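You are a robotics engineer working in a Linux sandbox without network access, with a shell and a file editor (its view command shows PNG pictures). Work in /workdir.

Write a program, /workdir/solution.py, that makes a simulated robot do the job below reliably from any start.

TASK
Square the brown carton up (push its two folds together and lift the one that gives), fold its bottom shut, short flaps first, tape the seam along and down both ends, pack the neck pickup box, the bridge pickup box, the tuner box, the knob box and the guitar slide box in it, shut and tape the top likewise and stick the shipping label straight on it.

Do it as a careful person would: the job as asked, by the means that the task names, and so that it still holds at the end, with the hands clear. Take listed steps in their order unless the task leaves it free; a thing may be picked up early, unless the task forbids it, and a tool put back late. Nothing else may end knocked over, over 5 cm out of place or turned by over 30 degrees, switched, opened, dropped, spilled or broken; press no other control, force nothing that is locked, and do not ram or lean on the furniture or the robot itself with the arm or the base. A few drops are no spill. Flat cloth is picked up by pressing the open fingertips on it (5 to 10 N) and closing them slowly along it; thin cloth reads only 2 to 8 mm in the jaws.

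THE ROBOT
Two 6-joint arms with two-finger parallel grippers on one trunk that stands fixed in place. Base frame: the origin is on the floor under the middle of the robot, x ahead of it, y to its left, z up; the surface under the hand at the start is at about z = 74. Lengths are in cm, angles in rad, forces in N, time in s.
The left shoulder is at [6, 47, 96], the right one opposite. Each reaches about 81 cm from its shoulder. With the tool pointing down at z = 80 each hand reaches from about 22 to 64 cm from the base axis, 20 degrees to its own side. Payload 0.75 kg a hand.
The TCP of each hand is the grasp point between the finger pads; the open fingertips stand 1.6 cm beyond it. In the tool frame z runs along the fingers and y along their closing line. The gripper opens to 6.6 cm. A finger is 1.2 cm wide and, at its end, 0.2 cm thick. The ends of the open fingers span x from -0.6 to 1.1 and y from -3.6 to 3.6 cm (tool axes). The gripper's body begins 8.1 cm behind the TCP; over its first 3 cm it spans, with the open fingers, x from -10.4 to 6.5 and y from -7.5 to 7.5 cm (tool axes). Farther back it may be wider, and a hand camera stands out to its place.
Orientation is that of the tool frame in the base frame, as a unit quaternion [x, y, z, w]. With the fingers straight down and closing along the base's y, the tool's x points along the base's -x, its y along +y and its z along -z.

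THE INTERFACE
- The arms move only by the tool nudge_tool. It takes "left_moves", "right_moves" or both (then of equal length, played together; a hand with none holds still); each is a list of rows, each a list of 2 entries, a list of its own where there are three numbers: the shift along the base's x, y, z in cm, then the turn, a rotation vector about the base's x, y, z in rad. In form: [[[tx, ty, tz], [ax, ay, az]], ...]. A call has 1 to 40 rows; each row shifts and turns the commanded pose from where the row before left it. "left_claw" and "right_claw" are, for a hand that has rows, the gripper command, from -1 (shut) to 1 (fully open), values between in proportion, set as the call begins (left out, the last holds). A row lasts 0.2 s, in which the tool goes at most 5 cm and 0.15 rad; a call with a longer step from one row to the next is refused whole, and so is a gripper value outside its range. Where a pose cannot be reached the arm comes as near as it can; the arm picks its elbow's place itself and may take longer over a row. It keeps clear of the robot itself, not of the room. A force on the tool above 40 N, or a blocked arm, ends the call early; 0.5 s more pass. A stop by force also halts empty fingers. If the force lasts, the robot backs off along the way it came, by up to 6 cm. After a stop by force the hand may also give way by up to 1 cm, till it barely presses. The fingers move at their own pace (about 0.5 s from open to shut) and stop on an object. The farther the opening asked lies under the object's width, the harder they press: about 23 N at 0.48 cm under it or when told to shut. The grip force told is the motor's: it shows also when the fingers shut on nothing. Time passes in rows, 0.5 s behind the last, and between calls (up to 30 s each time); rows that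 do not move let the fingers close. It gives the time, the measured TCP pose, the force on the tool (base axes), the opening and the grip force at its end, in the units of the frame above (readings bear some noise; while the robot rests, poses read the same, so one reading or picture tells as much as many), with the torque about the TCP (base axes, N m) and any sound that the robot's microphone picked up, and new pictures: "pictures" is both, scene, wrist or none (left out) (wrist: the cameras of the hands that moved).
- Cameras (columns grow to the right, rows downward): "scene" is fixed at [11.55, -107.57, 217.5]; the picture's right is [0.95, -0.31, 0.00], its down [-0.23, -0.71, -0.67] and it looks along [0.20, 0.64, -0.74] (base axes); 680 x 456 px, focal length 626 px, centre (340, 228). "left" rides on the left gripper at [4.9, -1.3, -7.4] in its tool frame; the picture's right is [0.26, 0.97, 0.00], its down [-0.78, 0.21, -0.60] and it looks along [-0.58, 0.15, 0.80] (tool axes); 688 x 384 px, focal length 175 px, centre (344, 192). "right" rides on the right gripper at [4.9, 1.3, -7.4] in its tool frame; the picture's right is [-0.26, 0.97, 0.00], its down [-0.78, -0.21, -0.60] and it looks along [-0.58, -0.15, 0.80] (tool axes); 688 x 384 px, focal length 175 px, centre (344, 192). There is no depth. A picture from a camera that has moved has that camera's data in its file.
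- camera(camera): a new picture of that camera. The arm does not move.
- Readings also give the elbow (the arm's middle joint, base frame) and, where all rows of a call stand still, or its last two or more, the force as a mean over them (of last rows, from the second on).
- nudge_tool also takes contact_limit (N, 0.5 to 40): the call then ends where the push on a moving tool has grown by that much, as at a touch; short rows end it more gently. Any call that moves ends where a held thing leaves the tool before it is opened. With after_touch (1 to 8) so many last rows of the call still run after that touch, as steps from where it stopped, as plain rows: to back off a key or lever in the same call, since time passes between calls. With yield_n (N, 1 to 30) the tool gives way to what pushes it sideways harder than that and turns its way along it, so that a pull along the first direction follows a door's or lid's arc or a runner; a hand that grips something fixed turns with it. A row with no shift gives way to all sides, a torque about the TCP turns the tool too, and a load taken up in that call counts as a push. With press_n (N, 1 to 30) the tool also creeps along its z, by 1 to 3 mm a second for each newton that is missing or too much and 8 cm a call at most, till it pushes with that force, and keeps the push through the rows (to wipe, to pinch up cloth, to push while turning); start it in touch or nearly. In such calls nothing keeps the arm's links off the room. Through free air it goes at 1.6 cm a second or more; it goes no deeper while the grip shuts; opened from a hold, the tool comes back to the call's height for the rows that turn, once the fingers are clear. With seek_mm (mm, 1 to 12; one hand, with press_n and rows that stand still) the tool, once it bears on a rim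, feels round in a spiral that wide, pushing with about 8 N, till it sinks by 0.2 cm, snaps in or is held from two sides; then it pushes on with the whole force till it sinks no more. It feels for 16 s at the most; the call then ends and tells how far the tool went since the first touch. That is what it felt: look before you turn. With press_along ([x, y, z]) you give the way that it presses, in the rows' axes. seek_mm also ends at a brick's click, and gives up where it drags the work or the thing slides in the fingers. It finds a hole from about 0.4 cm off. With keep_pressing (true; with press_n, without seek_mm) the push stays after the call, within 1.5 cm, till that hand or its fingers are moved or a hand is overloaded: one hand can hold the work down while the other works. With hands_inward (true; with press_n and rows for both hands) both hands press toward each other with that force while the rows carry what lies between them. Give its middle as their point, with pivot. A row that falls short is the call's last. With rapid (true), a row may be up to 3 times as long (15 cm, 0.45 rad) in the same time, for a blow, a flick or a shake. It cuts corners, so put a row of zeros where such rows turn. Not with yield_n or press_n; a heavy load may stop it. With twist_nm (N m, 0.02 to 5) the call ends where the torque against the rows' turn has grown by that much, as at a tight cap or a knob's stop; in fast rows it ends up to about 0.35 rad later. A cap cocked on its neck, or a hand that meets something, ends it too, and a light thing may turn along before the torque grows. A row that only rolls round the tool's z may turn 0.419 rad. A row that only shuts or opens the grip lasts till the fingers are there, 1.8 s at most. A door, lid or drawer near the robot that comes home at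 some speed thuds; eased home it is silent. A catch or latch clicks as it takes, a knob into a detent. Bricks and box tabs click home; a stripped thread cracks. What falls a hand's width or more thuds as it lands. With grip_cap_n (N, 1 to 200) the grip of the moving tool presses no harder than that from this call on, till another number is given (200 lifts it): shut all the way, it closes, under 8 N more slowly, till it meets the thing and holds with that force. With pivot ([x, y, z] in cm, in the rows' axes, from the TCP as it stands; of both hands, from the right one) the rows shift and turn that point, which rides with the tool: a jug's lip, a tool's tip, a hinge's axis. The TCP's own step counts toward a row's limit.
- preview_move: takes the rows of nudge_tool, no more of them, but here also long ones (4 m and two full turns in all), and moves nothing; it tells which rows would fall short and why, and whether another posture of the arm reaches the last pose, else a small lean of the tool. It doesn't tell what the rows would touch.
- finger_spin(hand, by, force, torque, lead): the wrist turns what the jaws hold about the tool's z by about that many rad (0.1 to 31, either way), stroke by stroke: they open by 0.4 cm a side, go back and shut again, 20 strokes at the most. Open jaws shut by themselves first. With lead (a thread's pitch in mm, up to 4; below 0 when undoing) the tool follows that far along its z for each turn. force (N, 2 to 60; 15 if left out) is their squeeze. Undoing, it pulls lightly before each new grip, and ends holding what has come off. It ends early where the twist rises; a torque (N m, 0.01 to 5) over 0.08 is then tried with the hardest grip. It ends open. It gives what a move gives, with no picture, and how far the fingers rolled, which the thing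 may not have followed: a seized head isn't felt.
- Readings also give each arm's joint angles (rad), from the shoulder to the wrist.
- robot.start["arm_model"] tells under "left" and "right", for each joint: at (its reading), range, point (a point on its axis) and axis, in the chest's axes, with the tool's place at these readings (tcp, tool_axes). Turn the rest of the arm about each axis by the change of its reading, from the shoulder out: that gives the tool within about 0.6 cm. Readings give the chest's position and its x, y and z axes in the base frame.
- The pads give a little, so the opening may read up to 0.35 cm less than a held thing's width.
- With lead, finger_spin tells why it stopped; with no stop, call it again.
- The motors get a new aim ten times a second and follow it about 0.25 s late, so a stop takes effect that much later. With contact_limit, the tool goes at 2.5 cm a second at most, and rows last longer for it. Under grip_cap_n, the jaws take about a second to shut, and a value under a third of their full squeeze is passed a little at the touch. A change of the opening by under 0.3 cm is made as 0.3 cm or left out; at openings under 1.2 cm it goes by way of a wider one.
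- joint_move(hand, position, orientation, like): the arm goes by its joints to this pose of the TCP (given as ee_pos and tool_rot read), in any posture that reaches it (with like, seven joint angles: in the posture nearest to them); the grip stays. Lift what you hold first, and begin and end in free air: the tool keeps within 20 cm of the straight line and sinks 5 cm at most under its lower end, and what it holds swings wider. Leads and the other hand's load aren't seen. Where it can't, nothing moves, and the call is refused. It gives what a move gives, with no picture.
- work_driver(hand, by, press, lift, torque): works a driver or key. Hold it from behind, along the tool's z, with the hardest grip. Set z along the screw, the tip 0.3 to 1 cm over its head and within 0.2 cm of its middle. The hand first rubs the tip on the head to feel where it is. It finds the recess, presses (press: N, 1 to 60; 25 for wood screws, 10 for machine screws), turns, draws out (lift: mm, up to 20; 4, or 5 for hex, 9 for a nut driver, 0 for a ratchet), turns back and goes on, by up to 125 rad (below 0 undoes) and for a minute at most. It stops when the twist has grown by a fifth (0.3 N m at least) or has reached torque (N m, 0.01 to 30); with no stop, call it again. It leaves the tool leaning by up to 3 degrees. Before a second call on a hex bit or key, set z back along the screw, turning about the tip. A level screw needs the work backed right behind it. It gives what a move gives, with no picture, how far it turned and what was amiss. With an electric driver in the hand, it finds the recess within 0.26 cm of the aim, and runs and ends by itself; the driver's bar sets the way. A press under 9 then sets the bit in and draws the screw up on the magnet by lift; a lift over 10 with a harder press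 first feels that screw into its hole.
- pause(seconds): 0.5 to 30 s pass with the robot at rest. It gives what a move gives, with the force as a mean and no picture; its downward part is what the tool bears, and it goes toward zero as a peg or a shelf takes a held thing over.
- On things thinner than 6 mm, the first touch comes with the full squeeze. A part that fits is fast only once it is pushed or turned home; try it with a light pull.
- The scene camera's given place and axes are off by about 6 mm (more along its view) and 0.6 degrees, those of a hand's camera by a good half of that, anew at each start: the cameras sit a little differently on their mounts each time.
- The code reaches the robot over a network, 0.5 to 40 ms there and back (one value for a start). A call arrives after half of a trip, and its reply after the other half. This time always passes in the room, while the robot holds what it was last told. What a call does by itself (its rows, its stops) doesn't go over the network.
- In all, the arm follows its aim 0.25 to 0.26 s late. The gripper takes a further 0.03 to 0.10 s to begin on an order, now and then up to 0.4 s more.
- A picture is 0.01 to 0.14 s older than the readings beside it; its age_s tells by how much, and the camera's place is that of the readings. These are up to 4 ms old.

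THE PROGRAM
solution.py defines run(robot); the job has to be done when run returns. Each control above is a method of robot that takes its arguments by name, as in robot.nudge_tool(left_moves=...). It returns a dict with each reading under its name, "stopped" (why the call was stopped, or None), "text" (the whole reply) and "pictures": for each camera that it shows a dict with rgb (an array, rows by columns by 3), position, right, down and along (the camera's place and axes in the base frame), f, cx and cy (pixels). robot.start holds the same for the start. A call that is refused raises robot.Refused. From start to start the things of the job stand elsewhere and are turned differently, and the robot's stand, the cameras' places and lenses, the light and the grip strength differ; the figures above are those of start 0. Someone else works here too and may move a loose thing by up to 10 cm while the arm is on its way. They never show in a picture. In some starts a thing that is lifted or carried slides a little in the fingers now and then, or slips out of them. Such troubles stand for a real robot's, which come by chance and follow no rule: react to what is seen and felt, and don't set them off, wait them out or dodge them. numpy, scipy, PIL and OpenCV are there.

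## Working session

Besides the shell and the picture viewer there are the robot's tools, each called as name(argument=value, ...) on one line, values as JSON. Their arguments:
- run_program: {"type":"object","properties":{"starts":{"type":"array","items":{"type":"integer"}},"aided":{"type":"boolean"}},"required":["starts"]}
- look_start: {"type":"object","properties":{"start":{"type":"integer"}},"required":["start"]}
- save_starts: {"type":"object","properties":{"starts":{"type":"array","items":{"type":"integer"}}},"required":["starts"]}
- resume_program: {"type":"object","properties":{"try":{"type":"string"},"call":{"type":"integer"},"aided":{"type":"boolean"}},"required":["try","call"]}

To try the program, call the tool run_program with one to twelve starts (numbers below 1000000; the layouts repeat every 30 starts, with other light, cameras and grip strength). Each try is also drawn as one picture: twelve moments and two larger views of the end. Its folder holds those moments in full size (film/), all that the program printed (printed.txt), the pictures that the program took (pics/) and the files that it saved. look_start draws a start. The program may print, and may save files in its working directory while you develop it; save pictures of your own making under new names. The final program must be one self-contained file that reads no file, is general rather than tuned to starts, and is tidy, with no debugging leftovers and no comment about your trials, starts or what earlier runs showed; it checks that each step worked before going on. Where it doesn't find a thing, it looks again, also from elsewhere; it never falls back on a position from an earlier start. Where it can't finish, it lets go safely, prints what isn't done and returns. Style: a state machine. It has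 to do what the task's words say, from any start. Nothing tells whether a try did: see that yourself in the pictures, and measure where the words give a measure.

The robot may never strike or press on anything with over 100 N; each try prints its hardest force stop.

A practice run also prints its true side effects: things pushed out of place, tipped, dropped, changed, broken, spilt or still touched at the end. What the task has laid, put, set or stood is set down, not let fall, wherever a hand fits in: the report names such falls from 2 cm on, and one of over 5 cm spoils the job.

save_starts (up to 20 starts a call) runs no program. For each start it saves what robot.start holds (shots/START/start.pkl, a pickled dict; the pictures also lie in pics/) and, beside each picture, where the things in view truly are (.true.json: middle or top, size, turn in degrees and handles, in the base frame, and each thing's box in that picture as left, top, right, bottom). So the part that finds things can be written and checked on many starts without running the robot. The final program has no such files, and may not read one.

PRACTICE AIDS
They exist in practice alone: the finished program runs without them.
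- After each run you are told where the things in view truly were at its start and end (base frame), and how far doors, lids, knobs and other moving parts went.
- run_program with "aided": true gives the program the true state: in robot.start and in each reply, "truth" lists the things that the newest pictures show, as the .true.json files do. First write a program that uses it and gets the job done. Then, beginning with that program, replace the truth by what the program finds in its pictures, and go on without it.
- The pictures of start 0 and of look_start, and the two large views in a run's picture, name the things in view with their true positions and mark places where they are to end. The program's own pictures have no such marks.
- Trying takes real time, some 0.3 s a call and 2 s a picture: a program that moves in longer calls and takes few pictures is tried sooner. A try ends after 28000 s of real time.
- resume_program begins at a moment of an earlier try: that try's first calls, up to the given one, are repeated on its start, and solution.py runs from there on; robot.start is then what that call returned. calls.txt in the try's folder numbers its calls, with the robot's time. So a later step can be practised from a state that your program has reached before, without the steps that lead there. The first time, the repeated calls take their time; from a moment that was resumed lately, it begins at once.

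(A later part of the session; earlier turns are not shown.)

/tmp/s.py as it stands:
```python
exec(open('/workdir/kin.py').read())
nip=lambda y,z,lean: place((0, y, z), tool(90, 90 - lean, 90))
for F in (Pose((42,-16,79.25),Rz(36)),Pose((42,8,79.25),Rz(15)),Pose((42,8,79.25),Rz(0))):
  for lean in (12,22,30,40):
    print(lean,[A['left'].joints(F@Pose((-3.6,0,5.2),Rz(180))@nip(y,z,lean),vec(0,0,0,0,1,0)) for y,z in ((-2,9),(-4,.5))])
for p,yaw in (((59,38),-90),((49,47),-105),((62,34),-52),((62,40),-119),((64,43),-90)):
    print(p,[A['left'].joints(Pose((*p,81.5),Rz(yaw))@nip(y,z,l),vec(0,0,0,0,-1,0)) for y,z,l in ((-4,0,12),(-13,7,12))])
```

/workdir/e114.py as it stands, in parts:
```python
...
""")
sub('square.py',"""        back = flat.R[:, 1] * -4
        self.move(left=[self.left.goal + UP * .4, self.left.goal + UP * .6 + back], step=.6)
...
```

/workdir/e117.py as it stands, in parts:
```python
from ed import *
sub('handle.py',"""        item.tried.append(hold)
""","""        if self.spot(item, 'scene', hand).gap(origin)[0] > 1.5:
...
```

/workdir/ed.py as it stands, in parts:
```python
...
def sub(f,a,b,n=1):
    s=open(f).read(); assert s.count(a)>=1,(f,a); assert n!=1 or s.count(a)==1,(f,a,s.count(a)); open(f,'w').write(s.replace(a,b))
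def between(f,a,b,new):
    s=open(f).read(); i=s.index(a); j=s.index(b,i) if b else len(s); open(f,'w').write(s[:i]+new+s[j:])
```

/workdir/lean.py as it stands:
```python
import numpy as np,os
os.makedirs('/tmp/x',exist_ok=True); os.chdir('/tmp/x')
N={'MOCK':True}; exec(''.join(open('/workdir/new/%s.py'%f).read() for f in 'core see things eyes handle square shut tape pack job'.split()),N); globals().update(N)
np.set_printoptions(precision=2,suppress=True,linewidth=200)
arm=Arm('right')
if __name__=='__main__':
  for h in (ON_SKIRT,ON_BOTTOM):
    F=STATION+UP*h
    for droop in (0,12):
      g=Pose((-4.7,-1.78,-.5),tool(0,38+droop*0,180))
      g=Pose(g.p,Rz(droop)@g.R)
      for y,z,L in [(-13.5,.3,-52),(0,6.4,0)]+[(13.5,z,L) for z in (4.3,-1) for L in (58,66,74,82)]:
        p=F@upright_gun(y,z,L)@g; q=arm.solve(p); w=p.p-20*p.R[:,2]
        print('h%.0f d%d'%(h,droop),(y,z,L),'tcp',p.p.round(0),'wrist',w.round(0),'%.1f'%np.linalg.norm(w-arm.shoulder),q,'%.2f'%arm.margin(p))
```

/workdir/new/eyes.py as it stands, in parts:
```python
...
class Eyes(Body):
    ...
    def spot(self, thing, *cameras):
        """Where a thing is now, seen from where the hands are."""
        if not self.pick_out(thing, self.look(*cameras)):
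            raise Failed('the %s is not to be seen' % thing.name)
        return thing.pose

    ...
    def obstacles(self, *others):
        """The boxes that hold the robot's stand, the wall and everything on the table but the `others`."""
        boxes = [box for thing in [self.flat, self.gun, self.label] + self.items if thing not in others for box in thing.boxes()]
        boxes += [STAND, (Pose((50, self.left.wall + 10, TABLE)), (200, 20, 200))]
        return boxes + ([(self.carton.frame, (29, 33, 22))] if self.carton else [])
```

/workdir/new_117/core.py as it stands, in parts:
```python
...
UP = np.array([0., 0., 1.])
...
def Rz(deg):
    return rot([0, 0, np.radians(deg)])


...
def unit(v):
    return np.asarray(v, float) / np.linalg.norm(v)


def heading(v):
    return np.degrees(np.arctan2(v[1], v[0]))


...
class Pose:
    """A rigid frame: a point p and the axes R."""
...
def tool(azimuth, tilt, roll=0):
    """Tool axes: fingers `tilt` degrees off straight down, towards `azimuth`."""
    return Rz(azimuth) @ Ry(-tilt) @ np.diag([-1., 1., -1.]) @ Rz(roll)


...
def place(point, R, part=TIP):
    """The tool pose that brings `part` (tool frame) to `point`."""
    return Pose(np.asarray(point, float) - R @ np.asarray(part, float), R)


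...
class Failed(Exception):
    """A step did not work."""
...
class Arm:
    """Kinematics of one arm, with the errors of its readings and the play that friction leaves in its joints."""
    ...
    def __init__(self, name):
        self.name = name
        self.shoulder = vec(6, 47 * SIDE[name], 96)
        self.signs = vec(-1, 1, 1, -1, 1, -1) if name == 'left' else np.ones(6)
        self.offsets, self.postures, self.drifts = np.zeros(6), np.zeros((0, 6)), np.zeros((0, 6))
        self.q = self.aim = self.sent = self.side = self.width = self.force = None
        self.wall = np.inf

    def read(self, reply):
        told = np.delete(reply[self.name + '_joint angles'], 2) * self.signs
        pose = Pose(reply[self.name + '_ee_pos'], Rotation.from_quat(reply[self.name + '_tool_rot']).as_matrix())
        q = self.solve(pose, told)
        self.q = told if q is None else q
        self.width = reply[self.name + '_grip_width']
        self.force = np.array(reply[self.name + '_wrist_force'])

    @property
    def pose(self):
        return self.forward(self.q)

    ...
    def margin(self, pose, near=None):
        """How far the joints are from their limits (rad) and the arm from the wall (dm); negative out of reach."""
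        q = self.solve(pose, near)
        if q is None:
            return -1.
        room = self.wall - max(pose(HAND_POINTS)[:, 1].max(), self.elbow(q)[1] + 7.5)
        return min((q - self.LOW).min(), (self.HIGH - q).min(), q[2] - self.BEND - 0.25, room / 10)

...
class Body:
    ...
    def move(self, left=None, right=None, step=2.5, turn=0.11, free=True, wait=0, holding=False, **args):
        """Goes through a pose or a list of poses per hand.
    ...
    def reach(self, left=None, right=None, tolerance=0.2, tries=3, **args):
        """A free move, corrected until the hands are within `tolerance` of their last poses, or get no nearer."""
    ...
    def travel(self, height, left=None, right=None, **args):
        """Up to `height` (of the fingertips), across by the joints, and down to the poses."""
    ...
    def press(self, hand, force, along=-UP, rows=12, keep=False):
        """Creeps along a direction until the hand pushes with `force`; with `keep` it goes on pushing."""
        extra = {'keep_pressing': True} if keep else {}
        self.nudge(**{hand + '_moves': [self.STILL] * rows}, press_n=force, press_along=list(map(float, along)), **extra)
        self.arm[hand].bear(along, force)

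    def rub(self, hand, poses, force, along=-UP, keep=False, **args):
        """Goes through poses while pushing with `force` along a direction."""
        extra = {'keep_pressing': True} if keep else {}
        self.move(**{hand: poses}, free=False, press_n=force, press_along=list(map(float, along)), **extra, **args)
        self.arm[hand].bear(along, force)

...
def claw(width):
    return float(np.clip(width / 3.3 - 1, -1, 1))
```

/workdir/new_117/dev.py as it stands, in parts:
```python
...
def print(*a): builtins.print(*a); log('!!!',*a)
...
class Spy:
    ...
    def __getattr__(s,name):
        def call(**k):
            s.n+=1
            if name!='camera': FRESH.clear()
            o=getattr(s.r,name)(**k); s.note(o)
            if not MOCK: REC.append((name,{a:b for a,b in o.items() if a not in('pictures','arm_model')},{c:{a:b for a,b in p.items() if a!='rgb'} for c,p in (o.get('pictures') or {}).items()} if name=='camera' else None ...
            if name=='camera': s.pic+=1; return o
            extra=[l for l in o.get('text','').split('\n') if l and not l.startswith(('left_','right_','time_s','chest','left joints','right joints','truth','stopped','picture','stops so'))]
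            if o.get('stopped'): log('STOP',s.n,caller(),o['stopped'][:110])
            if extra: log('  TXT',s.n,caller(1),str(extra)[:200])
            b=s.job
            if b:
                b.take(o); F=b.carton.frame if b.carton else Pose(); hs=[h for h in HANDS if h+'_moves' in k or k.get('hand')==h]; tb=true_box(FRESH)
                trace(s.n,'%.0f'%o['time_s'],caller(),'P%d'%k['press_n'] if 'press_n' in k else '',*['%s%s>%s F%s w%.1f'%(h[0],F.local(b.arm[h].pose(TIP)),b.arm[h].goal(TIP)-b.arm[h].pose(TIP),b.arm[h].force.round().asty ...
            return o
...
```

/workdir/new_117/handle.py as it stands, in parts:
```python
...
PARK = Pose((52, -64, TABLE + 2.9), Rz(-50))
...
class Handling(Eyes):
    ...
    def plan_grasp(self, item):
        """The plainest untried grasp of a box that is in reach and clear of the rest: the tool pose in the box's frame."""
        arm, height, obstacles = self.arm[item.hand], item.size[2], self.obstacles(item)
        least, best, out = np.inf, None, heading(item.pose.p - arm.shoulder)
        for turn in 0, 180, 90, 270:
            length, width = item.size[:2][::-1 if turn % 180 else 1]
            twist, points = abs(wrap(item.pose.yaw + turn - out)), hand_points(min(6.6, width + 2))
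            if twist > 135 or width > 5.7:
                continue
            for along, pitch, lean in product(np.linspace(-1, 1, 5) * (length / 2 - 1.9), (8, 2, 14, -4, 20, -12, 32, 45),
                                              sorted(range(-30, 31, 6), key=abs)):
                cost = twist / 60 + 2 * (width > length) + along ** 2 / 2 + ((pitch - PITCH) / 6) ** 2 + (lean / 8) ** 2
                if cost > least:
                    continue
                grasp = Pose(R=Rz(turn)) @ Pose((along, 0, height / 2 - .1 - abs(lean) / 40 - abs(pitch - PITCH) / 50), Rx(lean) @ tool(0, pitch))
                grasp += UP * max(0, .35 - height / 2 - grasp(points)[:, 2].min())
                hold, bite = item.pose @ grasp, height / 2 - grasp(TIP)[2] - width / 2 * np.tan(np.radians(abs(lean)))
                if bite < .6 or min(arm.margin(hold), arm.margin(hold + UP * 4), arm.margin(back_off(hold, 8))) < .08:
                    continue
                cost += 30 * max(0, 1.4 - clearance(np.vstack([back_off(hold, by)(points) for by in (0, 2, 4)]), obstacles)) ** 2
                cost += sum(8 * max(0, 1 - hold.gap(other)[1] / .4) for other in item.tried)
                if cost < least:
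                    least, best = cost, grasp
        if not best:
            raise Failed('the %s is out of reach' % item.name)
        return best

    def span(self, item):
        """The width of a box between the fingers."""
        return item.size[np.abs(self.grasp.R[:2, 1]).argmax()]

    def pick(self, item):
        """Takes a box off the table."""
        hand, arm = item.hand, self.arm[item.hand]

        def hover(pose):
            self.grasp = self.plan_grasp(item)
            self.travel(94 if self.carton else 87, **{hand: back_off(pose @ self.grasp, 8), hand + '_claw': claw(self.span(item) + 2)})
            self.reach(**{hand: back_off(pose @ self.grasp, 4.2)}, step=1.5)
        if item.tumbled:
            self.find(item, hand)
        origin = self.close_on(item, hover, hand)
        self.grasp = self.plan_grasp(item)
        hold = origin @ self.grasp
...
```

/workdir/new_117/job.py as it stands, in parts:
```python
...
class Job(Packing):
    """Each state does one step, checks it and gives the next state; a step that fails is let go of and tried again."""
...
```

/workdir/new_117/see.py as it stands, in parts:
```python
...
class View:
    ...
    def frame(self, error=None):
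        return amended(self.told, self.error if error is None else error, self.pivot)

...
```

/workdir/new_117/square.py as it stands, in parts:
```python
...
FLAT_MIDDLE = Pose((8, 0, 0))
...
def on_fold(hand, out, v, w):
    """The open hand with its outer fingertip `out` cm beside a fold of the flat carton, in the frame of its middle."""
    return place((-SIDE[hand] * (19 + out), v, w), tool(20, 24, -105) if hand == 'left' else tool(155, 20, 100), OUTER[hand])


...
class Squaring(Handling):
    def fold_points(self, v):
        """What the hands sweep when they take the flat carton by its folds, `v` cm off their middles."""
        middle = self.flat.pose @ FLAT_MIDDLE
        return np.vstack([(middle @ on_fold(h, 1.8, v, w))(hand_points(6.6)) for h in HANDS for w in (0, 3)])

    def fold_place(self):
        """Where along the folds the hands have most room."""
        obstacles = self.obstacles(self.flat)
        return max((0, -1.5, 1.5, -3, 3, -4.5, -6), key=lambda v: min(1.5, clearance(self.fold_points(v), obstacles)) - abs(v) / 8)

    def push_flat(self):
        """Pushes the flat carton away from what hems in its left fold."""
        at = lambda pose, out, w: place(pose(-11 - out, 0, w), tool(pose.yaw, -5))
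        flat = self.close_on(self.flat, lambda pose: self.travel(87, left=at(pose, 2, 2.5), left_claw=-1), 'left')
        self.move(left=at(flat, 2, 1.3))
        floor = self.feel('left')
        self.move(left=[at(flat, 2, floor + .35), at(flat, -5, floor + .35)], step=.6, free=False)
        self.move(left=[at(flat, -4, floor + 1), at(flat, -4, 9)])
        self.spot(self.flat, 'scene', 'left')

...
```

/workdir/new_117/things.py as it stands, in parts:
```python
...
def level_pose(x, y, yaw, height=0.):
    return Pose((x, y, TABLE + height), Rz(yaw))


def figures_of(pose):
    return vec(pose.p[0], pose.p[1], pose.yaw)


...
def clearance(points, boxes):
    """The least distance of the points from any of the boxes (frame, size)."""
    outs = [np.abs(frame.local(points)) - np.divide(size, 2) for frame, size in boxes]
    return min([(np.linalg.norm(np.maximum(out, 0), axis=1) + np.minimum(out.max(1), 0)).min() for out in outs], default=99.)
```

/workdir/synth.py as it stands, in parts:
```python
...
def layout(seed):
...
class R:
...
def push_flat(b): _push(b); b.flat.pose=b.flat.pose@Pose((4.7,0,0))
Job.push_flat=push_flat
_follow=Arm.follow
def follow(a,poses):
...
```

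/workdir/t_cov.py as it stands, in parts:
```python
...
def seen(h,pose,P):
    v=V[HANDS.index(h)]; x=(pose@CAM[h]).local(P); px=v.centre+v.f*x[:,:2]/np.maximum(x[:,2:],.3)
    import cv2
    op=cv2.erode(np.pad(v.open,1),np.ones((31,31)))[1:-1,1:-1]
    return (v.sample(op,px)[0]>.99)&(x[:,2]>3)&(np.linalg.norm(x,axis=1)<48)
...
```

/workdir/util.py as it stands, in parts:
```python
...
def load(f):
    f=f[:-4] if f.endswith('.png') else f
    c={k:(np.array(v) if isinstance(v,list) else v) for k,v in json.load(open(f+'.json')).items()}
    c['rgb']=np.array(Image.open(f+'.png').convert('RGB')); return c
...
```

```bash
cd /workdir && V=1 python3 synth.py "[56,176,210,43,51,107,197]" 2>&1 | cut -c1-260; python3 - <<'E'
import pickle
from lean import *
L=pickle.load(open('/workdir/lay.pkl','rb'))
for n in range(30):
    print(n,' | '.join('%.0f %.0f %.0f'%tuple(figures_of(Pose(*p))) if p else '-' for p in L[n]))
E
```

```text
['work:1891', 'bring_to_bench:1955', 'carry_flat:1344', 'move:350', 'follow:74'] right (np.float64(6.040591446053419), np.float64(0.08976764507358724)) [56.16 -4.87 78.25] [0.63 1.18 0.37 0.26 1.26 0.92] [0.57 1.15 0.62 0.28 1.15 0.82]
56 done [] {'carry_flat>follow>where right short': -6.0}
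  w 62 45 16 -75 | 61 34 -98 | 45 -24 4 | 30 42 152 | 36 34 30 | 42 47 171 | 32 54 -146 | 62 -42 143
['work:1891', 'bring_to_bench:1955', 'carry_flat:1344', 'move:350', 'follow:74'] right (np.float64(6.07269295335302), np.float64(0.08994279624697386)) [52.14  2.17 78.25] [0.78 1.18 0.37 0.15 1.18 1.31] [0.73 1.1  0.71 0.18 1.02 1.22]
['put_label:2053', 'stick_label:1861', 'rub:434', 'move:350', 'follow:74'] right (np.float64(1.2766920913383193), np.float64(0.01849704786576074)) [39.24 15.45 86.04] [ 0.97  1.18  0.37  0.49  1.05 -0.82] [ 0.82  0.86  1.01  0.67  0.88 -1.17]
176 done [] {'carry_flat>follow>where right short': -6.1, 'stick_label>follow>where right short': -1.3}
  w 74 52 25 -87 | 61 54 -83 | 53 -10 -7 | 37 61 148 | 48 51 51 | 38 44 17 | 47 68 76 | 54 -27 73
['work:1891', 'bring_to_bench:1955', 'carry_flat:1336', 'move:350', 'follow:74'] right (np.float64(2.152914126549608), np.float64(0.03197362522288694)) [55.8  -5.18 77.9 ] [0.63 1.18 0.5  0.26 1.18 0.92] [0.62 1.18 0.52 0.26 1.19 0.91]
['work:1891', 'bring_to_bench:1955', 'carry_flat:1336', 'move:350', 'follow:74'] right (np.float64(2.1529141265496103), np.float64(0.031973625222887395)) [55.8  -5.18 77.9 ] [0.63 1.18 0.5  0.26 1.18 0.92] [0.62 1.18 0.52 0.26 1.19 0.91]
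210 bring_to_bench ['bring_to_bench: something lies beside the folds', 'bring_to_bench: something lies beside the folds', 'Not done: bring_to_bench, square_up, stand_carton, fold_bottom, tape_bottom, turn_over, open_top, pack_boxes, fold_top, tape_top, put_lab
  w 68 47 20 -76 | 61 45 -86 | 45 -18 5 | 52 59 146 | 51 43 -65 | 31 56 116 | 36 43 122 | 42 -32 -23
43 clear_bench ['clear_bench: the knob box is out of reach', 'clear_bench: the knob box is out of reach', 'Not done: clear_bench, bring_to_bench, square_up, stand_carton, fold_bottom, tape_bottom, turn_over, open_top, pack_boxes, fold_top, tape_top, put_label,
  w 62 43 10 -95 | 54 40 -86 | 50 -26 10 | 39 54 164 | 36 35 203 | 55 53 -10 | 65 7 119 | 44 -41 170
51 clear_bench ['clear_bench: the tuner box is out of reach', 'clear_bench: the tuner box is out of reach', 'Not done: clear_bench, bring_to_bench, square_up, stand_carton, fold_bottom, tape_bottom, turn_over, open_top, pack_boxes, fold_top, tape_top, put_labe
  w 62 48 14 -106 | 58 36 -74 | 46 -25 5 | 52 54 29 | 41 53 88 | 66 7 91 | 38 41 159 | 52 -39 78
107 clear_bench ['clear_bench: the bridge pickup box is out of reach', 'clear_bench: the bridge pickup box is out of reach', 'Not done: clear_bench, bring_to_bench, square_up, stand_carton, fold_bottom, tape_bottom, turn_over, open_top, pack_boxes, fold_top, t
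  w 61 44 11 -96 | 48 46 -101 | 46 -26 3 | 29 34 104 | 64 6 74 | 38 40 95 | 49 32 34 | 61 -41 142
197 done [] {'push_flat>push_flat>where left hits shipping label': -1.3}
  w 63 50 17 -102 | 53 36 -87 | 48 -24 10 | 46 50 250 | 56 55 96 | 36 42 126 | 32 32 67 | 32 -37 -1
0 48 16 -85 | 62 35 -97 | 51 -22 7 | 37 31 84 | 46 36 107 | 42 48 68 | 53 53 121 | 56 -41 45
1 43 11 -73 | 58 41 -107 | 52 -27 10 | 34 31 41 | 39 54 99 | 37 43 152 | 47 44 79 | 45 -44 -8
2 44 13 -85 | 60 37 -88 | 53 -26 -5 | 37 33 94 | 49 34 80 | 46 45 155 | 55 53 87 | 44 -40 163
3 43 10 -78 | 61 40 -80 | 58 -21 4 | 36 31 97 | 51 33 84 | 40 42 13 | 44 52 49 | 43 -40 63
4 45 18 -92 | 62 35 -52 | 51 -24 3 | 36 37 83 | 49 36 108 | 37 50 139 | 48 51 105 | 43 -44 14
5 47 16 -107 | 63 47 -87 | 53 -16 -5 | 38 37 107 | 49 40 14 | 36 51 32 | 48 56 47 | 53 -31 133
6 50 26 -110 | 54 48 -90 | 46 -14 5 | 37 64 26 | 42 55 12 | 29 50 92 | 47 63 160 | 42 -29 86
7 49 14 -90 | 59 38 -91 | 51 -24 5 | 34 34 67 | 50 40 130 | 38 52 65 | 53 53 135 | 56 -43 71
8 33 15 -95 | 52 45 -75 | 46 -17 -13 | 30 42 57 | 41 42 120 | 31 56 60 | 42 62 173 | 43 -33 160
9 43 14 -90 | 54 38 -91 | 46 -24 5 | 50 52 177 | 35 35 161 | 29 45 89 | 62 26 73 | 46 -44 77
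10 43 14 -91 | 54 37 -91 | 46 -25 5 | 30 37 65 | 61 14 88 | 40 54 133 | 30 53 86 | -
11 49 14 -91 | 59 38 -91 | 51 -24 5 | 36 34 57 | 45 34 89 | 41 48 170 | 40 55 179 | 53 -39 139
12 52 19 -99 | 62 43 -92 | 48 -17 2 | 37 37 102 | 48 44 142 | 48 61 30 | 58 58 132 | 57 -33 36
13 40 12 -68 | 55 39 -84 | 49 -29 -1 | 37 34 142 | 65 24 93 | 44 49 36 | 32 55 -176 | 62 -42 139
14 44 19 -90 | 55 43 -90 | 47 -20 6 | 32 43 170 | 45 41 155 | 31 53 56 | 61 31 89 | 36 -32 154
15 42 8 -79 | 61 36 -72 | - | 34 30 99 | 45 34 90 | 53 54 165 | 47 44 79 | -
16 39 14 -69 | 49 48 -106 | 45 -22 8 | 48 33 164 | 65 9 103 | 37 54 88 | 64 34 41 | 52 -41 29
17 48 13 -91 | 59 38 -91 | 51 -25 5 | 43 43 16 | 49 30 142 | 33 46 99 | 56 51 -104 | 44 -37 176
18 49 16 -83 | 57 38 -93 | - | 32 35 65 | 42 35 115 | 50 51 26 | 31 51 54 | -
19 44 13 -98 | 61 39 -72 | 54 -23 -14 | 48 55 63 | 38 46 79 | 49 41 6 | - | 55 -41 162
20 44 19 -90 | 54 43 -92 | 46 -19 5 | 61 25 70 | 41 37 71 | 43 61 70 | 35 49 52 | -
21 47 14 -77 | 61 38 -102 | 49 -24 8 | 36 33 47 | 49 33 3 | 38 49 53 | 60 54 26 | 61 -40 146
22 50 18 -109 | 64 36 -95 | 58 -21 -4 | 36 33 72 | 45 37 98 | 38 50 169 | 51 54 120 | 49 -37 2
23 47 18 -107 | 58 42 -78 | 45 -20 2 | 33 47 151 | 45 39 120 | 37 58 152 | 62 58 56 | 41 -31 26
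24 51 14 -94 | 62 41 -117 | 53 -21 -5 | 59 55 2 | 37 32 59 | 36 51 99 | 46 40 168 | 52 -34 5
25 50 10 -88 | 62 37 -105 | 52 -26 -3 | 37 29 106 | 47 40 8 | 38 51 106 | 56 53 26 | 51 -42 126
26 47 15 -81 | 59 38 -89 | 49 -22 5 | 32 31 88 | 48 33 174 | 42 45 117 | 32 52 153 | 54 -38 115
27 53 19 -91 | 64 43 -92 | 56 -20 4 | 40 35 168 | 42 54 123 | 56 60 167 | 55 39 102 | 55 -35 3
28 49 16 -103 | 58 40 -72 | 46 -21 21 | 32 32 80 | 41 35 109 | 32 52 101 | 46 47 126 | 32 -38 -5
29 48 14 -90 | 59 38 -90 | 51 -24 6 | - | 67 28 -1 | 38 51 -0 | 51 54 77 | 53 -39 152
```

```bash
cd /workdir && cat > t_fp.py <<'E'
from synth import *
import synth
for seed in list(range(30))+[56,176,210]:
    wall,F=layout(seed); r=R(seed); r.cur=None; r.job=b=Job(r); b.left.wall=wall
    for t,f in zip([b.flat,b.label,b.gun]+b.items,F): t.pose=level_pose(*f,t.height)
    b.gun.pose=PARK
    m=b.flat.pose@FLAT_MIDDLE; ob=b.obstacles(b.flat)
    print(seed,F[0].round(),b.fold_place(),' '.join('%g:%.2f/%.1f'%(v,b.right.margin(m@on_fold('right',-2.3,v,2)),clearance(b.fold_points(v),ob)) for v in (3,1.5,0,-1.5,-3,-4.5,-6)))
E
python3 t_fp.py
```

```text
0 [ 48.  16. -85.] 3 3:0.17/0.4 1.5:0.23/-0.3 0:0.29/-0.4 -1.5:0.34/-0.4 -3:0.38/0.1 -4.5:0.42/-0.0 -6:0.46/-0.6
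1 [ 43.  11. -73.] 0 3:0.25/3.1 1.5:0.31/2.6 0:0.36/2.2 -1.5:0.41/1.7 -3:0.45/1.3 -4.5:0.50/0.9 -6:0.54/1.2
2 [ 44.  13. -85.] 1.5 3:0.38/1.0 1.5:0.42/1.5 0:0.46/0.8 -1.5:0.50/0.5 -3:0.53/-0.1 -4.5:0.57/-0.1 -6:0.60/-0.0
3 [ 43.  10. -78.] 3 3:0.38/1.2 1.5:0.42/0.8 0:0.47/0.2 -1.5:0.51/0.3 -3:0.54/0.4 -4.5:0.58/0.5 -6:0.61/1.8
4 [ 45.  18. -92.] -1.5 3:0.34/-1.5 1.5:0.38/-0.8 0:0.41/0.4 -1.5:0.44/1.8 -3:0.47/1.3 -4.5:0.50/0.1 -6:0.53/-0.5
5 [  47.   16. -107.] 0 3:0.51/4.4 1.5:0.53/3.9 0:0.55/3.6 -1.5:0.56/3.2 -3:0.58/2.7 -4.5:0.59/2.0 -6:0.60/0.9
6 [  50.   26. -110.] -6 3:0.18/-1.1 1.5:0.20/-1.5 0:0.22/-1.6 -1.5:0.24/-2.0 -3:0.26/-2.0 -4.5:0.27/-1.5 -6:0.28/-0.4
7 [ 49.  14. -90.] -6 3:0.31/0.5 1.5:0.36/0.5 0:0.40/0.5 -1.5:0.44/0.5 -3:0.47/0.5 -4.5:0.50/1.2 -6:0.53/2.2
8 [ 33.  15. -95.] 0 3:0.67/4.2 1.5:0.69/4.8 0:0.70/4.3 -1.5:0.72/3.8 -3:0.74/3.3 -4.5:0.75/3.0 -6:0.76/2.2
9 [ 43.  14. -90.] 0 3:0.46/0.5 1.5:0.49/0.5 0:0.52/0.5 -1.5:0.55/0.5 -3:0.58/0.6 -4.5:0.61/0.4 -6:0.63/0.8
10 [ 43.  14. -91.] -6 3:0.47/0.5 1.5:0.50/0.5 0:0.54/0.5 -1.5:0.56/0.5 -3:0.59/0.5 -4.5:0.62/1.3 -6:0.64/2.3
11 [ 49.  14. -91.] 1.5 3:0.31/0.5 1.5:0.35/0.5 0:0.39/-0.2 -1.5:0.43/-0.5 -3:0.47/-0.5 -4.5:0.50/-0.5 -6:0.53/0.0
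12 [ 52.  19. -99.] 0 3:0.22/-0.1 1.5:0.27/0.5 0:0.30/0.5 -1.5:0.34/0.5 -3:0.37/0.5 -4.5:0.40/0.5 -6:0.42/0.5
13 [ 40.  12. -68.] 0 3:0.23/1.8 1.5:0.29/3.0 0:0.35/4.2 -1.5:0.40/4.4 -3:0.44/4.4 -4.5:0.49/4.4 -6:0.53/4.4
14 [ 44.  19. -90.] -6 3:0.32/0.5 1.5:0.36/0.5 0:0.40/0.5 -1.5:0.43/0.5 -3:0.46/0.5 -4.5:0.49/1.2 -6:0.52/2.2
15 [ 42.   8. -79.] 1.5 3:0.44/2.4 1.5:0.48/2.0 0:0.52/1.0 -1.5:0.56/1.0 -3:0.59/1.0 -4.5:0.63/1.1 -6:0.66/1.3
16 [ 39.  14. -69.] 0 3:0.23/5.2 1.5:0.29/5.7 0:0.34/6.2 -1.5:0.39/6.7 -3:0.44/7.2 -4.5:0.48/6.4 -6:0.52/5.0
17 [ 48.  13. -91.] -6 3:0.34/-1.4 1.5:0.38/-1.5 0:0.42/-1.4 -1.5:0.46/-0.9 -3:0.49/-0.4 -4.5:0.52/0.2 -6:0.55/1.7
18 [ 49.  16. -83.] 0 3:0.04/0.5 1.5:0.14/0.5 0:0.21/0.5 -1.5:0.27/0.1 -3:0.32/-0.3 -4.5:0.37/-0.4 -6:0.41/-0.1
19 [ 44.  13. -98.] 0 3:0.54/1.4 1.5:0.57/1.1 0:0.59/1.7 -1.5:0.61/3.0 -3:0.63/4.2 -4.5:0.65/5.4 -6:0.67/6.2
20 [ 44.  19. -90.] 3 3:0.32/0.5 1.5:0.36/0.1 0:0.39/-0.6 -1.5:0.43/-1.0 -3:0.46/-1.5 -4.5:0.49/-1.5 -6:0.51/-0.9
21 [ 47.  14. -77.] 0 3:0.04/-0.4 1.5:0.14/0.2 0:0.22/1.7 -1.5:0.28/2.4 -3:0.33/1.7 -4.5:0.38/1.1 -6:0.42/0.6
22 [  50.   18. -109.] 0 3:0.41/-0.4 1.5:0.42/0.5 0:0.44/0.5 -1.5:0.46/0.5 -3:0.47/0.5 -4.5:0.49/-0.4 -6:0.50/-1.0
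23 [  47.   18. -107.] 0 3:0.46/0.1 1.5:0.47/-0.3 0:0.49/0.6 -1.5:0.51/0.5 -3:0.52/0.5 -4.5:0.54/0.1 -6:0.55/-0.3
24 [ 51.  14. -94.] -4.5 3:0.31/0.5 1.5:0.35/0.5 0:0.39/0.5 -1.5:0.42/0.6 -3:0.46/1.1 -4.5:0.49/1.7 -6:0.52/2.6
25 [ 50.  10. -88.] -1.5 3:0.32/0.5 1.5:0.37/0.5 0:0.41/0.6 -1.5:0.45/1.7 -3:0.49/2.7 -4.5:0.52/1.5 -6:0.56/0.9
26 [ 47.  15. -81.] -3 3:0.18/-0.4 1.5:0.25/-0.3 0:0.30/0.1 -1.5:0.35/1.0 -3:0.40/2.5 -4.5:0.44/2.3 -6:0.48/1.1
27 [ 53.  19. -91.] -4.5 3:-0.08/0.5 1.5:0.03/0.5 0:0.12/0.5 -1.5:0.19/0.5 -3:0.24/0.5 -4.5:0.29/1.1 -6:0.33/0.1
28 [  49.   16. -103.] 0 3:0.43/-0.4 1.5:0.46/-0.4 0:0.48/0.5 -1.5:0.51/0.5 -3:0.53/0.5 -4.5:0.55/0.5 -6:0.56/-0.2
29 [ 48.  14. -90.] 0 3:0.31/0.5 1.5:0.35/0.5 0:0.39/0.5 -1.5:0.43/0.5 -3:0.47/0.5 -4.5:0.50/1.0 -6:0.53/-0.0
56 [ 45.  16. -75.] 3 3:-0.08/2.0 1.5:0.09/1.1 0:0.18/0.8 -1.5:0.25/0.6 -3:0.30/0.3 -4.5:0.36/0.2 -6:0.40/0.0
176 [ 52.  25. -87.] -3 3:-1.00/1.1 1.5:-1.00/1.0 0:-1.00/0.9 -1.5:-1.00/1.0 -3:-0.08/2.2 -4.5:0.01/2.7 -6:0.10/1.8
210 [ 47.  20. -76.] 0 3:-1.00/2.0 1.5:-1.00/2.7 0:-0.08/3.6 -1.5:0.00/4.4 -3:0.12/4.4 -4.5:0.20/4.0 -6:0.26/3.7
```

```bash
cd /workdir && python3 - <<'E'
from ed import *
between('square.py','    def fold_place(self):','    def push_flat(self):','''    def fold_place(self):
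        """Where along the folds the hands have most room, within the right arm's reach."""
        obstacles, middle = self.obstacles(self.flat), self.flat.pose @ FLAT_MIDDLE
        places = [v for v in (0, -1.5, 1.5, -3, 3, -4.5) if self.right.margin(middle @ on_fold('right', -2.3, v, 2)) > .1]
        return max(places + [-6], key=lambda v: min(1.5, clearance(self.fold_points(v), obstacles)) - abs(v) / 8)

''')
sub('handle.py','''        if not best:
            raise Failed('the %s is out of reach' % item.name)
        return best
''','''        return best

    def choose_grasp(self, item):
        self.grasp = self.plan_grasp(item)
        if not self.grasp:
            self.draw_in(item)
            raise Failed('the %s lay out of reach' % item.name)

    def draw_in(self, item):
        """Draws a box towards the shoulder, with the fingertips on its top."""
        hand, arm = item.hand, self.arm[item.hand]
        out = heading(item.pose.p - arm.shoulder)
        self.travel(87, **{hand: place(item.pose.p + UP * (item.height + 1.5), tool(out, 58)), hand + '_claw': claw(1)})
        self.press(hand, 5)
        self.rub(hand, arm.goal - Rz(out)[:, 0] * 5, 5, step=.6)
        self.move(**{hand: arm.goal + UP * 4})
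        self.spot(item, 'scene', hand)
''')
sub('handle.py','''            self.grasp = self.plan_grasp(item)
            self.travel(94''','''            self.choose_grasp(item)
            self.travel(94''')
sub('handle.py','''        self.grasp = self.plan_grasp(item)
        hold = origin''','''        self.choose_grasp(item)
        hold = origin''')
sub('handle.py','''clear of the rest: the tool pose in the box's frame."""''','''clear of the rest: the tool pose in its frame, or None."""''')
sub('core.py','''self.side = self.width = self.force = None''','''self.side = self.width = None''')
sub('core.py','''        self.force = np.array(reply[self.name + '_wrist_force'])
''','')
sub('dev.py','''b.arm[h].force.round().astype(int)''','''np.round(o[h+'_wrist_force']).astype(int)''')
E
grep -n "\.force" new/*.py synth.py mock.py
cat > h_draw.py <<'E'
def SETUP(b):
    inner=Job.plan_grasp; seen=set()
    def plan(b,item):
        if item.pose.p[0]>59 and item.name not in seen: seen.add(item.name); return None
        return inner(b,item)
    Job.plan_grasp=plan
E
X=h_draw.py ./b.sh bring_to_bench 6
python3 - <<'E'
import re
s=open('/workdir/synth.py').read()
if '_draw' not in s:
    s=s.replace("_follow=Arm.follow","_draw=Job.draw_in\ndef draw_in(b,t): _draw(b,t); t.pose=t.pose-unit((t.pose.p-b.arm[t.hand].shoulder)*(1,1,0))*4\nJob.draw_in=draw_in\n_follow=Arm.follow")
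    open('/workdir/synth.py','w').write(s)
E
python3 synth.py "[56,176,210,43,51,107]" 2>&1 | cut -c1-260
```

```text
56 done [] {}
  w 62 45 16 -75 | 61 34 -98 | 45 -24 4 | 30 42 152 | 36 34 30 | 42 47 171 | 32 54 -146 | 62 -42 143
176 done [] {'stick_label>follow>where right short': -1.3}
  w 74 52 25 -87 | 61 54 -83 | 53 -10 -7 | 37 61 148 | 48 51 51 | 38 44 17 | 47 68 76 | 54 -27 73
210 done [] {}
  w 68 47 20 -76 | 61 45 -86 | 45 -18 5 | 52 59 146 | 51 43 -65 | 31 56 116 | 36 43 122 | 42 -32 -23
43 done ['clear_bench: the knob box lay out of reach'] {}
  w 62 43 10 -95 | 54 40 -86 | 50 -26 10 | 39 54 164 | 36 35 203 | 55 53 -10 | 65 7 119 | 44 -41 170
51 done ['clear_bench: the tuner box lay out of reach'] {'pick>pick>where left hits flat carton': -0.7}
  w 62 48 14 -106 | 58 36 -74 | 46 -25 5 | 52 54 29 | 41 53 88 | 66 7 91 | 38 41 159 | 52 -39 78
107 done ['clear_bench: the bridge pickup box lay out of reach'] {}
  w 61 44 11 -96 | 48 46 -101 | 46 -26 3 | 29 34 104 | 64 6 74 | 38 40 95 | 49 32 34 | 61 -41 142
```

run_program(starts=[46,43,40,59], aided=true)

```text
start 46: the program ran to its end; ended at 95 s after 61 calls; force stops 0; side effects: none; picture: runs/118_start46/film.png
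truly, at the start (base frame, cm): brown carton middle [38.3, 13.3, 74.2], turned -68.0 degrees; neck pickup box middle [47.1, 32.4, 75.8], turned -16.0 degrees; brown carton inside top [34.2, 11.6, 82.3], turned -68.0 degrees; bridge pickup box middle [64.8, 9.1, 75.8], turned -76.0 degrees; tuner box middle [36.2, 52.9, 75.7], turned 89.0 degrees; knob box middle [63.1, 32.8, 75.3], turned -141.0 degrees; guitar slide box middle [51.8, -40.9, 75.5], turned 28.0 degrees; shipping label middle [48.8, 47.1, 81.5], turned -105.0 degrees; label feeder middle [51.3, 46.4, 77.7], turned -105.0 degrees; brown carton left top flap middle [45.3, 19.3, 74.8], turned to 0.0 degrees (shut 90.0, open 0.0); brown carton left wall middle [37.2, 16.1, 74.8], turned to 2.0 degrees (shut 90.0, open 0.0); brown carton front top flap middle [46.8, 16.7, 74.2], turned to 0.0 degrees (shut 90.0, open 0.0); brown carton left bottom flap middle [29.1, 12.8, 74.8], turned to 0.0 degrees (shut 90.0, open 0.0); brown carton front bottom flap middle [29.9, 9.9, 74.2], turned to 0.0 degrees (shut 90.0, open 0.0); red tape gun middle [44.9, -22.6, 76.9], turned 9.0 degrees
truly, at the end (base frame, cm): brown carton middle [38.3, 13.3, 74.2], turned -68.0 degrees; neck pickup box middle [47.1, 32.4, 75.8], turned -16.0 degrees; brown carton inside top [34.2, 11.6, 82.3], turned -68.0 degrees; bridge pickup box middle [35.9, 39.7, 75.8], turned -7.0 degrees; tuner box middle [36.2, 52.9, 75.7], turned 89.0 degrees; knob box middle [63.1, 32.8, 75.3], turned -141.0 degrees; guitar slide box middle [51.8, -40.9, 75.5], turned 28.0 degrees; shipping label middle [48.8, 47.1, 81.5], turned -105.0 degrees; label feeder middle [51.3, 46.4, 77.7], turned -105.0 degrees; brown carton left top flap middle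 [45.3, 19.3, 74.8], turned to 0.0 degrees (shut 90.0, open 0.0); red tape gun middle [51.7, -63.5, 76.9], turned -50.0 degrees; brown carton left wall middle [37.2, 16.1, 74.8], turned to 2.0 degrees (shut 90.0, open 0.0); brown carton front top flap middle [46.8, 16.7, 74.2], turned to 0.0 degrees (shut 90.0, open 0.0); brown carton left bottom flap middle [29.1, 12.8, 74.8], turned to 0.0 degrees (shut 90.0, open 0.0); brown carton front bottom flap middle [29.9, 9.9, 74.2], turned to 0.0 degrees (shut 90.0, open 0.0)
truly, parts that move: brown carton left top flap turns from 90 (shut) to 0 (open) degrees: 0 at the start, 0 to 0 on the way, 0 at the end; brown carton left wall turns from 90 (shut) to 0 (open) degrees: 2 at the start, 2 to 2 on the way, 2 at the end; brown carton front top flap turns from 90 (shut) to 0 (open) degrees: 0 at the start, 0 to 0 on the way, 0 at the end; brown carton left bottom flap turns from 90 (shut) to 0 (open) degrees: 0 at the start, 0 to 0 on the way, 0 at the end; brown carton front bottom flap turns from 90 (shut) to 0 (open) degrees: 0 at the start, 0 to 0 on the way, 0 at the end; brown carton back bottom flap turns from 90 (shut) to 0 (open) degrees: 0 at the start, 0 to 0 on the way, 0 at the end; brown carton back wall turns from 90 (shut) to 0 (open) degrees: 178 at the start, 178 to 178 on the way, 178 at the end; brown carton right bottom flap turns from 90 (shut) to 0 (open) degrees: -0 at the start, -0 to -0 on the way, -0 at the end
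clear_bench: the bridge pickup box lay out of reach
END bring_to_bench {'clear_bench': 1}

start 43: the program ran to its end; ended at 34 s after 22 calls; force stops 0; side effects: none; picture: runs/118_start43/film.png
truly, at the start (base frame, cm): brown carton middle [39.8, 12.2, 74.2], turned -68.0 degrees; neck pickup box middle [36.7, 33.6, 75.8], turned 142.0 degrees; brown carton inside top [35.7, 10.6, 82.3], turned -68.0 degrees; bridge pickup box middle [64.9, 24.3, 75.8], turned -85.0 degrees; tuner box middle [44.2, 49.3, 75.7], turned -145.0 degrees; knob box middle [31.8, 54.3, 75.3], turned -176.0 degrees; guitar slide box middle [62.1, -40.9, 75.5], turned 134.0 degrees; shipping label middle [55.0, 39.7, 81.5], turned -83.0 degrees; brown carton front bottom flap middle [31.4, 8.8, 74.2], turned to 0.0 degrees (shut 90.0, open 0.0); brown carton back bottom flap middle [37.4, -6.0, 75.1], turned to 0.0 degrees (shut 90.0, open 0.0); brown carton left bottom flap middle [30.6, 11.8, 74.8], turned to 0.0 degrees (shut 90.0, open 0.0); brown carton back wall middle [45.9, -2.6, 75.1], turned to 178.0 degrees (shut 90.0, open 0.0); brown carton left wall middle [38.7, 15.0, 74.8], turned to 2.0 degrees (shut 90.0, open 0.0); brown carton left top flap middle [46.8, 18.3, 74.8], turned to 0.0 degrees (shut 90.0, open 0.0); brown carton front top flap middle [48.3, 15.7, 74.2], turned to 0.0 degrees (shut 90.0, open 0.0); brown carton back top flap middle [54.3, 0.9, 75.1], turned to 0.0 degrees (shut 90.0, open 0.0)
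truly, at the end (base frame, cm): brown carton middle [39.8, 12.2, 74.2], turned -68.0 degrees; neck pickup box middle [36.7, 33.6, 75.8], turned 142.0 degrees; brown carton inside top [35.7, 10.6, 82.3], turned -68.0 degrees; bridge pickup box middle [64.9, 24.3, 75.8], turned -85.0 degrees; tuner box middle [44.2, 49.3, 75.7], turned -145.0 degrees; knob box middle [31.8, 54.3, 75.3], turned -176.0 degrees; guitar slide box middle [62.1, -40.9, 75.5], turned 134.0 degrees; shipping label middle [55.0, 39.7, 81.5], turned -83.0 degrees; red tape gun middle [51.5, -64.1, 76.9], turned -51.0 degrees; label feeder middle [57.6, 40.0, 77.7], turned -83.0 degrees; brown carton left top flap middle [46.8, 18.3, 74.8], turned to 0.0 degrees (shut 90.0, open 0.0); brown carton left wall middle [38.7, 15.0, 74.8], turned to 2.0 degrees (shut 90.0, open 0.0); brown carton front top flap middle [48.3, 15.7, 74.2], turned to 0.0 degrees (shut 90.0, open 0.0); brown carton left bottom flap middle [30.6, 11.8, 74.8], turned to 0.0 degrees (shut 90.0, open 0.0); brown carton front bottom flap middle [31.4, 8.8, 74.2], turned to 0.0 degrees (shut 90.0, open 0.0)
truly, parts that move: brown carton front bottom flap turns from 90 (shut) to 0 (open) degrees: 0 at the start, 0 to 0 on the way, 0 at the end; brown carton back bottom flap turns from 90 (shut) to 0 (open) degrees: 0 at the start, 0 to 0 on the way, 0 at the end; brown carton left bottom flap turns from 90 (shut) to 0 (open) degrees: 0 at the start, 0 to 0 on the way, 0 at the end; brown carton back wall turns from 90 (shut) to 0 (open) degrees: 178 at the start, 178 to 178 on the way, 178 at the end; brown carton left wall turns from 90 (shut) to 0 (open) degrees: 2 at the start, 2 to 2 on the way, 2 at the end; brown carton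 left top flap turns from 90 (shut) to 0 (open) degrees: 0 at the start, 0 to 0 on the way, 0 at the end; brown carton front top flap turns from 90 (shut) to 0 (open) degrees: 0 at the start, 0 to 0 on the way, 0 at the end; brown carton back top flap turns from 90 (shut) to 0 (open) degrees: 0 at the start, 0 to 0 on the way, 0 at the end
END bring_to_bench {}

start 40: the program ran to its end; ended at 162 s after 106 calls; force stops 0; side effects: none; picture: runs/118_start40/film.png
truly, at the start (base frame, cm): brown carton middle [43.8, 14.0, 74.2], turned -90.0 degrees; neck pickup box middle [29.9, 37.0, 75.8], turned -114.0 degrees; brown carton inside top [39.3, 14.0, 82.3], turned -90.0 degrees; bridge pickup box middle [61.4, 14.9, 75.8], turned -90.0 degrees; tuner box middle [39.9, 54.3, 75.7], turned 133.0 degrees; knob box middle [29.7, 52.6, 75.3], turned 87.0 degrees; guitar slide box middle [43.3, -41.9, 75.5], turned -77.0 degrees; shipping label middle [54.3, 38.0, 81.5], turned -90.0 degrees; brown carton back bottom flap middle [34.7, -2.0, 75.1], turned to 0.0 degrees (shut 90.0, open 0.0); brown carton right bottom flap middle [35.1, -5.0, 74.5], turned to -0.0 degrees (shut 90.0, open 0.0); brown carton front bottom flap middle [34.7, 14.0, 74.2], turned to 0.0 degrees (shut 90.0, open 0.0); brown carton left bottom flap middle [35.1, 17.0, 74.8], turned to 0.0 degrees (shut 90.0, open 0.0); brown carton back wall middle [43.8, -2.0, 75.1], turned to 178.0 degrees (shut 90.0, open 0.0); brown carton right wall middle [43.8, -5.0, 74.5], turned to 2.0 degrees (shut 90.0, open 0.0); brown carton left wall middle [43.8, 17.0, 74.8], turned to 2.0 degrees (shut 90.0, open 0.0); brown carton back top flap middle [52.9, -2.0, 75.1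], turned to 0.0 degrees (shut 90.0, open 0.0)
truly, at the end (base frame, cm): neck pickup box middle [29.9, 37.0, 75.8], turned -114.0 degrees; brown carton inside top [39.3, 14.0, 82.3], turned -90.0 degrees; bridge pickup box middle [65.9, 7.4, 75.8], turned -88.0 degrees; tuner box middle [39.9, 54.3, 75.7], turned 133.0 degrees; knob box middle [29.7, 52.6, 75.3], turned 87.0 degrees; guitar slide box middle [43.3, -41.9, 75.5], turned -77.0 degrees; shipping label middle [54.3, 38.0, 81.5], turned -90.0 degrees; label feeder middle [56.9, 38.0, 77.7], turned -90.0 degrees; brown carton left bottom flap middle [35.1, 17.0, 74.8], turned to 0.0 degrees (shut 90.0, open 0.0); red tape gun middle [51.6, -63.1, 76.9], turned -49.0 degrees; brown carton left wall middle [43.8, 17.0, 74.8], turned to 2.0 degrees (shut 90.0, open 0.0); brown carton front bottom flap middle [34.7, 14.0, 74.2], turned to 0.0 degrees (shut 90.0, open 0.0); brown carton left top flap middle [52.5, 17.0, 74.8], turned to 0.0 degrees (shut 90.0, open 0.0); brown carton front top flap middle [52.9, 14.0, 74.2], turned to 0.0 degrees (shut 90.0, open 0.0)
truly, parts that move: brown carton back bottom flap turns from 90 (shut) to 0 (open) degrees: 0 at the start, 0 to 0 on the way, 0 at the end; brown carton right bottom flap turns from 90 (shut) to 0 (open) degrees: -0 at the start, -0 to -0 on the way, -0 at the end; brown carton front bottom flap turns from 90 (shut) to 0 (open) degrees: 0 at the start, 0 to 0 on the way, 0 at the end; brown carton left bottom flap turns from 90 (shut) to 0 (open) degrees: 0 at the start, 0 to 0 on the way, 0 at the end; brown carton back wall turns from 90 (shut) to 0 (open) degrees: 178 at the start, 178 to 178 on the way, 178 at the end; brown carton right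 wall turns from 90 (shut) to 0 (open) degrees: 2 at the start, 2 to 2 on the way, 2 at the end; brown carton left wall turns from 90 (shut) to 0 (open) degrees: 2 at the start, 2 to 2 on the way, 2 at the end; brown carton back top flap turns from 90 (shut) to 0 (open) degrees: 0 at the start, 0 to 0 on the way, 0 at the end
clear_bench: the bridge pickup box lay out of reach
clear_bench: a pose is out of reach
clear_bench: a pose is out of reach
clear_bench: the bridge pickup box lay out of reach
clear_bench: a pose is out of reach
clear_bench: the bridge pickup box lay out of reach
Not done: clear_bench, bring_to_bench, square_up, stand_carton, fold_bottom, tape_bottom, turn_over, open_top, pack_boxes, fold_top, tape_top, put_label, return_gun
END clear_bench {'clear_bench': 6}

start 59: the program ran to its end; ended at 34 s after 23 calls; force stops 0; side effects: none; picture: runs/118_start59/film.png
truly, at the start (base frame, cm): brown carton middle [48.8, 14.0, 74.2], turned -90.0 degrees; neck pickup box middle [36.8, 34.0, 75.8], turned -90.0 degrees; brown carton inside top [44.3, 14.0, 82.3], turned -90.0 degrees; bridge pickup box middle [67.3, 27.5, 75.8], turned 180.0 degrees; tuner box middle [38.9, 50.2, 75.7], turned -179.0 degrees; knob box middle [51.9, 53.0, 75.3], turned -15.0 degrees; guitar slide box middle [53.2, -39.3, 75.5], turned -28.0 degrees; shipping label middle [59.3, 38.0, 81.5], turned -90.0 degrees; brown carton back bottom flap middle [39.7, -2.0, 75.1], turned to 0.0 degrees (shut 90.0, open 0.0); label feeder middle [61.9, 38.0, 77.7], turned -90.0 degrees; brown carton front bottom flap middle [39.7, 14.0, 74.2], turned to 0.0 degrees (shut 90.0, open 0.0); brown carton back wall middle [48.8, -2.0, 75.1], turned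 to 178.0 degrees (shut 90.0, open 0.0); brown carton left bottom flap middle [40.1, 17.0, 74.8], turned to 0.0 degrees (shut 90.0, open 0.0); brown carton left wall middle [48.8, 17.0, 74.8], turned to 2.0 degrees (shut 90.0, open 0.0); brown carton left top flap middle [57.5, 17.0, 74.8], turned to 0.0 degrees (shut 90.0, open 0.0); brown carton back top flap middle [57.9, -2.0, 75.1], turned to 0.0 degrees (shut 90.0, open 0.0)
truly, at the end (base frame, cm): brown carton middle [48.8, 14.0, 74.2], turned -90.0 degrees; neck pickup box middle [36.8, 34.0, 75.8], turned -90.0 degrees; brown carton inside top [44.3, 14.0, 82.3], turned -90.0 degrees; bridge pickup box middle [67.3, 27.5, 75.8], turned 180.0 degrees; tuner box middle [38.9, 50.2, 75.7], turned -179.0 degrees; knob box middle [51.9, 53.0, 75.3], turned -15.0 degrees; guitar slide box middle [53.2, -39.3, 75.5], turned -28.0 degrees; shipping label middle [59.3, 38.0, 81.5], turned -90.0 degrees; red tape gun middle [51.5, -64.3, 76.9], turned -51.0 degrees; brown carton left bottom flap middle [40.1, 17.0, 74.8], turned to 0.0 degrees (shut 90.0, open 0.0); brown carton left wall middle [48.8, 17.0, 74.8], turned to 2.0 degrees (shut 90.0, open 0.0); label feeder middle [61.9, 38.0, 77.7], turned -90.0 degrees; brown carton front bottom flap middle [39.7, 14.0, 74.2], turned to 0.0 degrees (shut 90.0, open 0.0); brown carton left top flap middle [57.5, 17.0, 74.8], turned to 0.0 degrees (shut 90.0, open 0.0)
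truly, parts that move: brown carton back bottom flap turns from 90 (shut) to 0 (open) degrees: 0 at the start, 0 to 0 on the way, 0 at the end; brown carton front bottom flap turns from 90 (shut) to 0 (open) degrees: 0 at the start, 0 to 0 on the way, 0 at the end; brown carton back wall turns from 90 (shut) to 0 (open) degrees: 178 at the start, 178 to 178 on the way, 178 at the end; brown carton left bottom flap turns from 90 (shut) to 0 (open) degrees: 0 at the start, 0 to 0 on the way, 0 at the end; brown carton left wall turns from 90 (shut) to 0 (open) degrees: 2 at the start, 2 to 2 on the way, 2 at the end; brown carton left top flap turns from 90 (shut) to 0 (open) degrees: 0 at the start, 0 to 0 on the way, 0 at the end; brown carton back top flap turns from 90 (shut) to 0 (open) degrees: 0 at the start, 0 to 0 on the way, 0 at the end; brown carton right bottom flap turns from 90 (shut) to 0 (open) degrees: -0 at the start, -0 to -0 on the way, -0 at the end
END bring_to_bench {}
```

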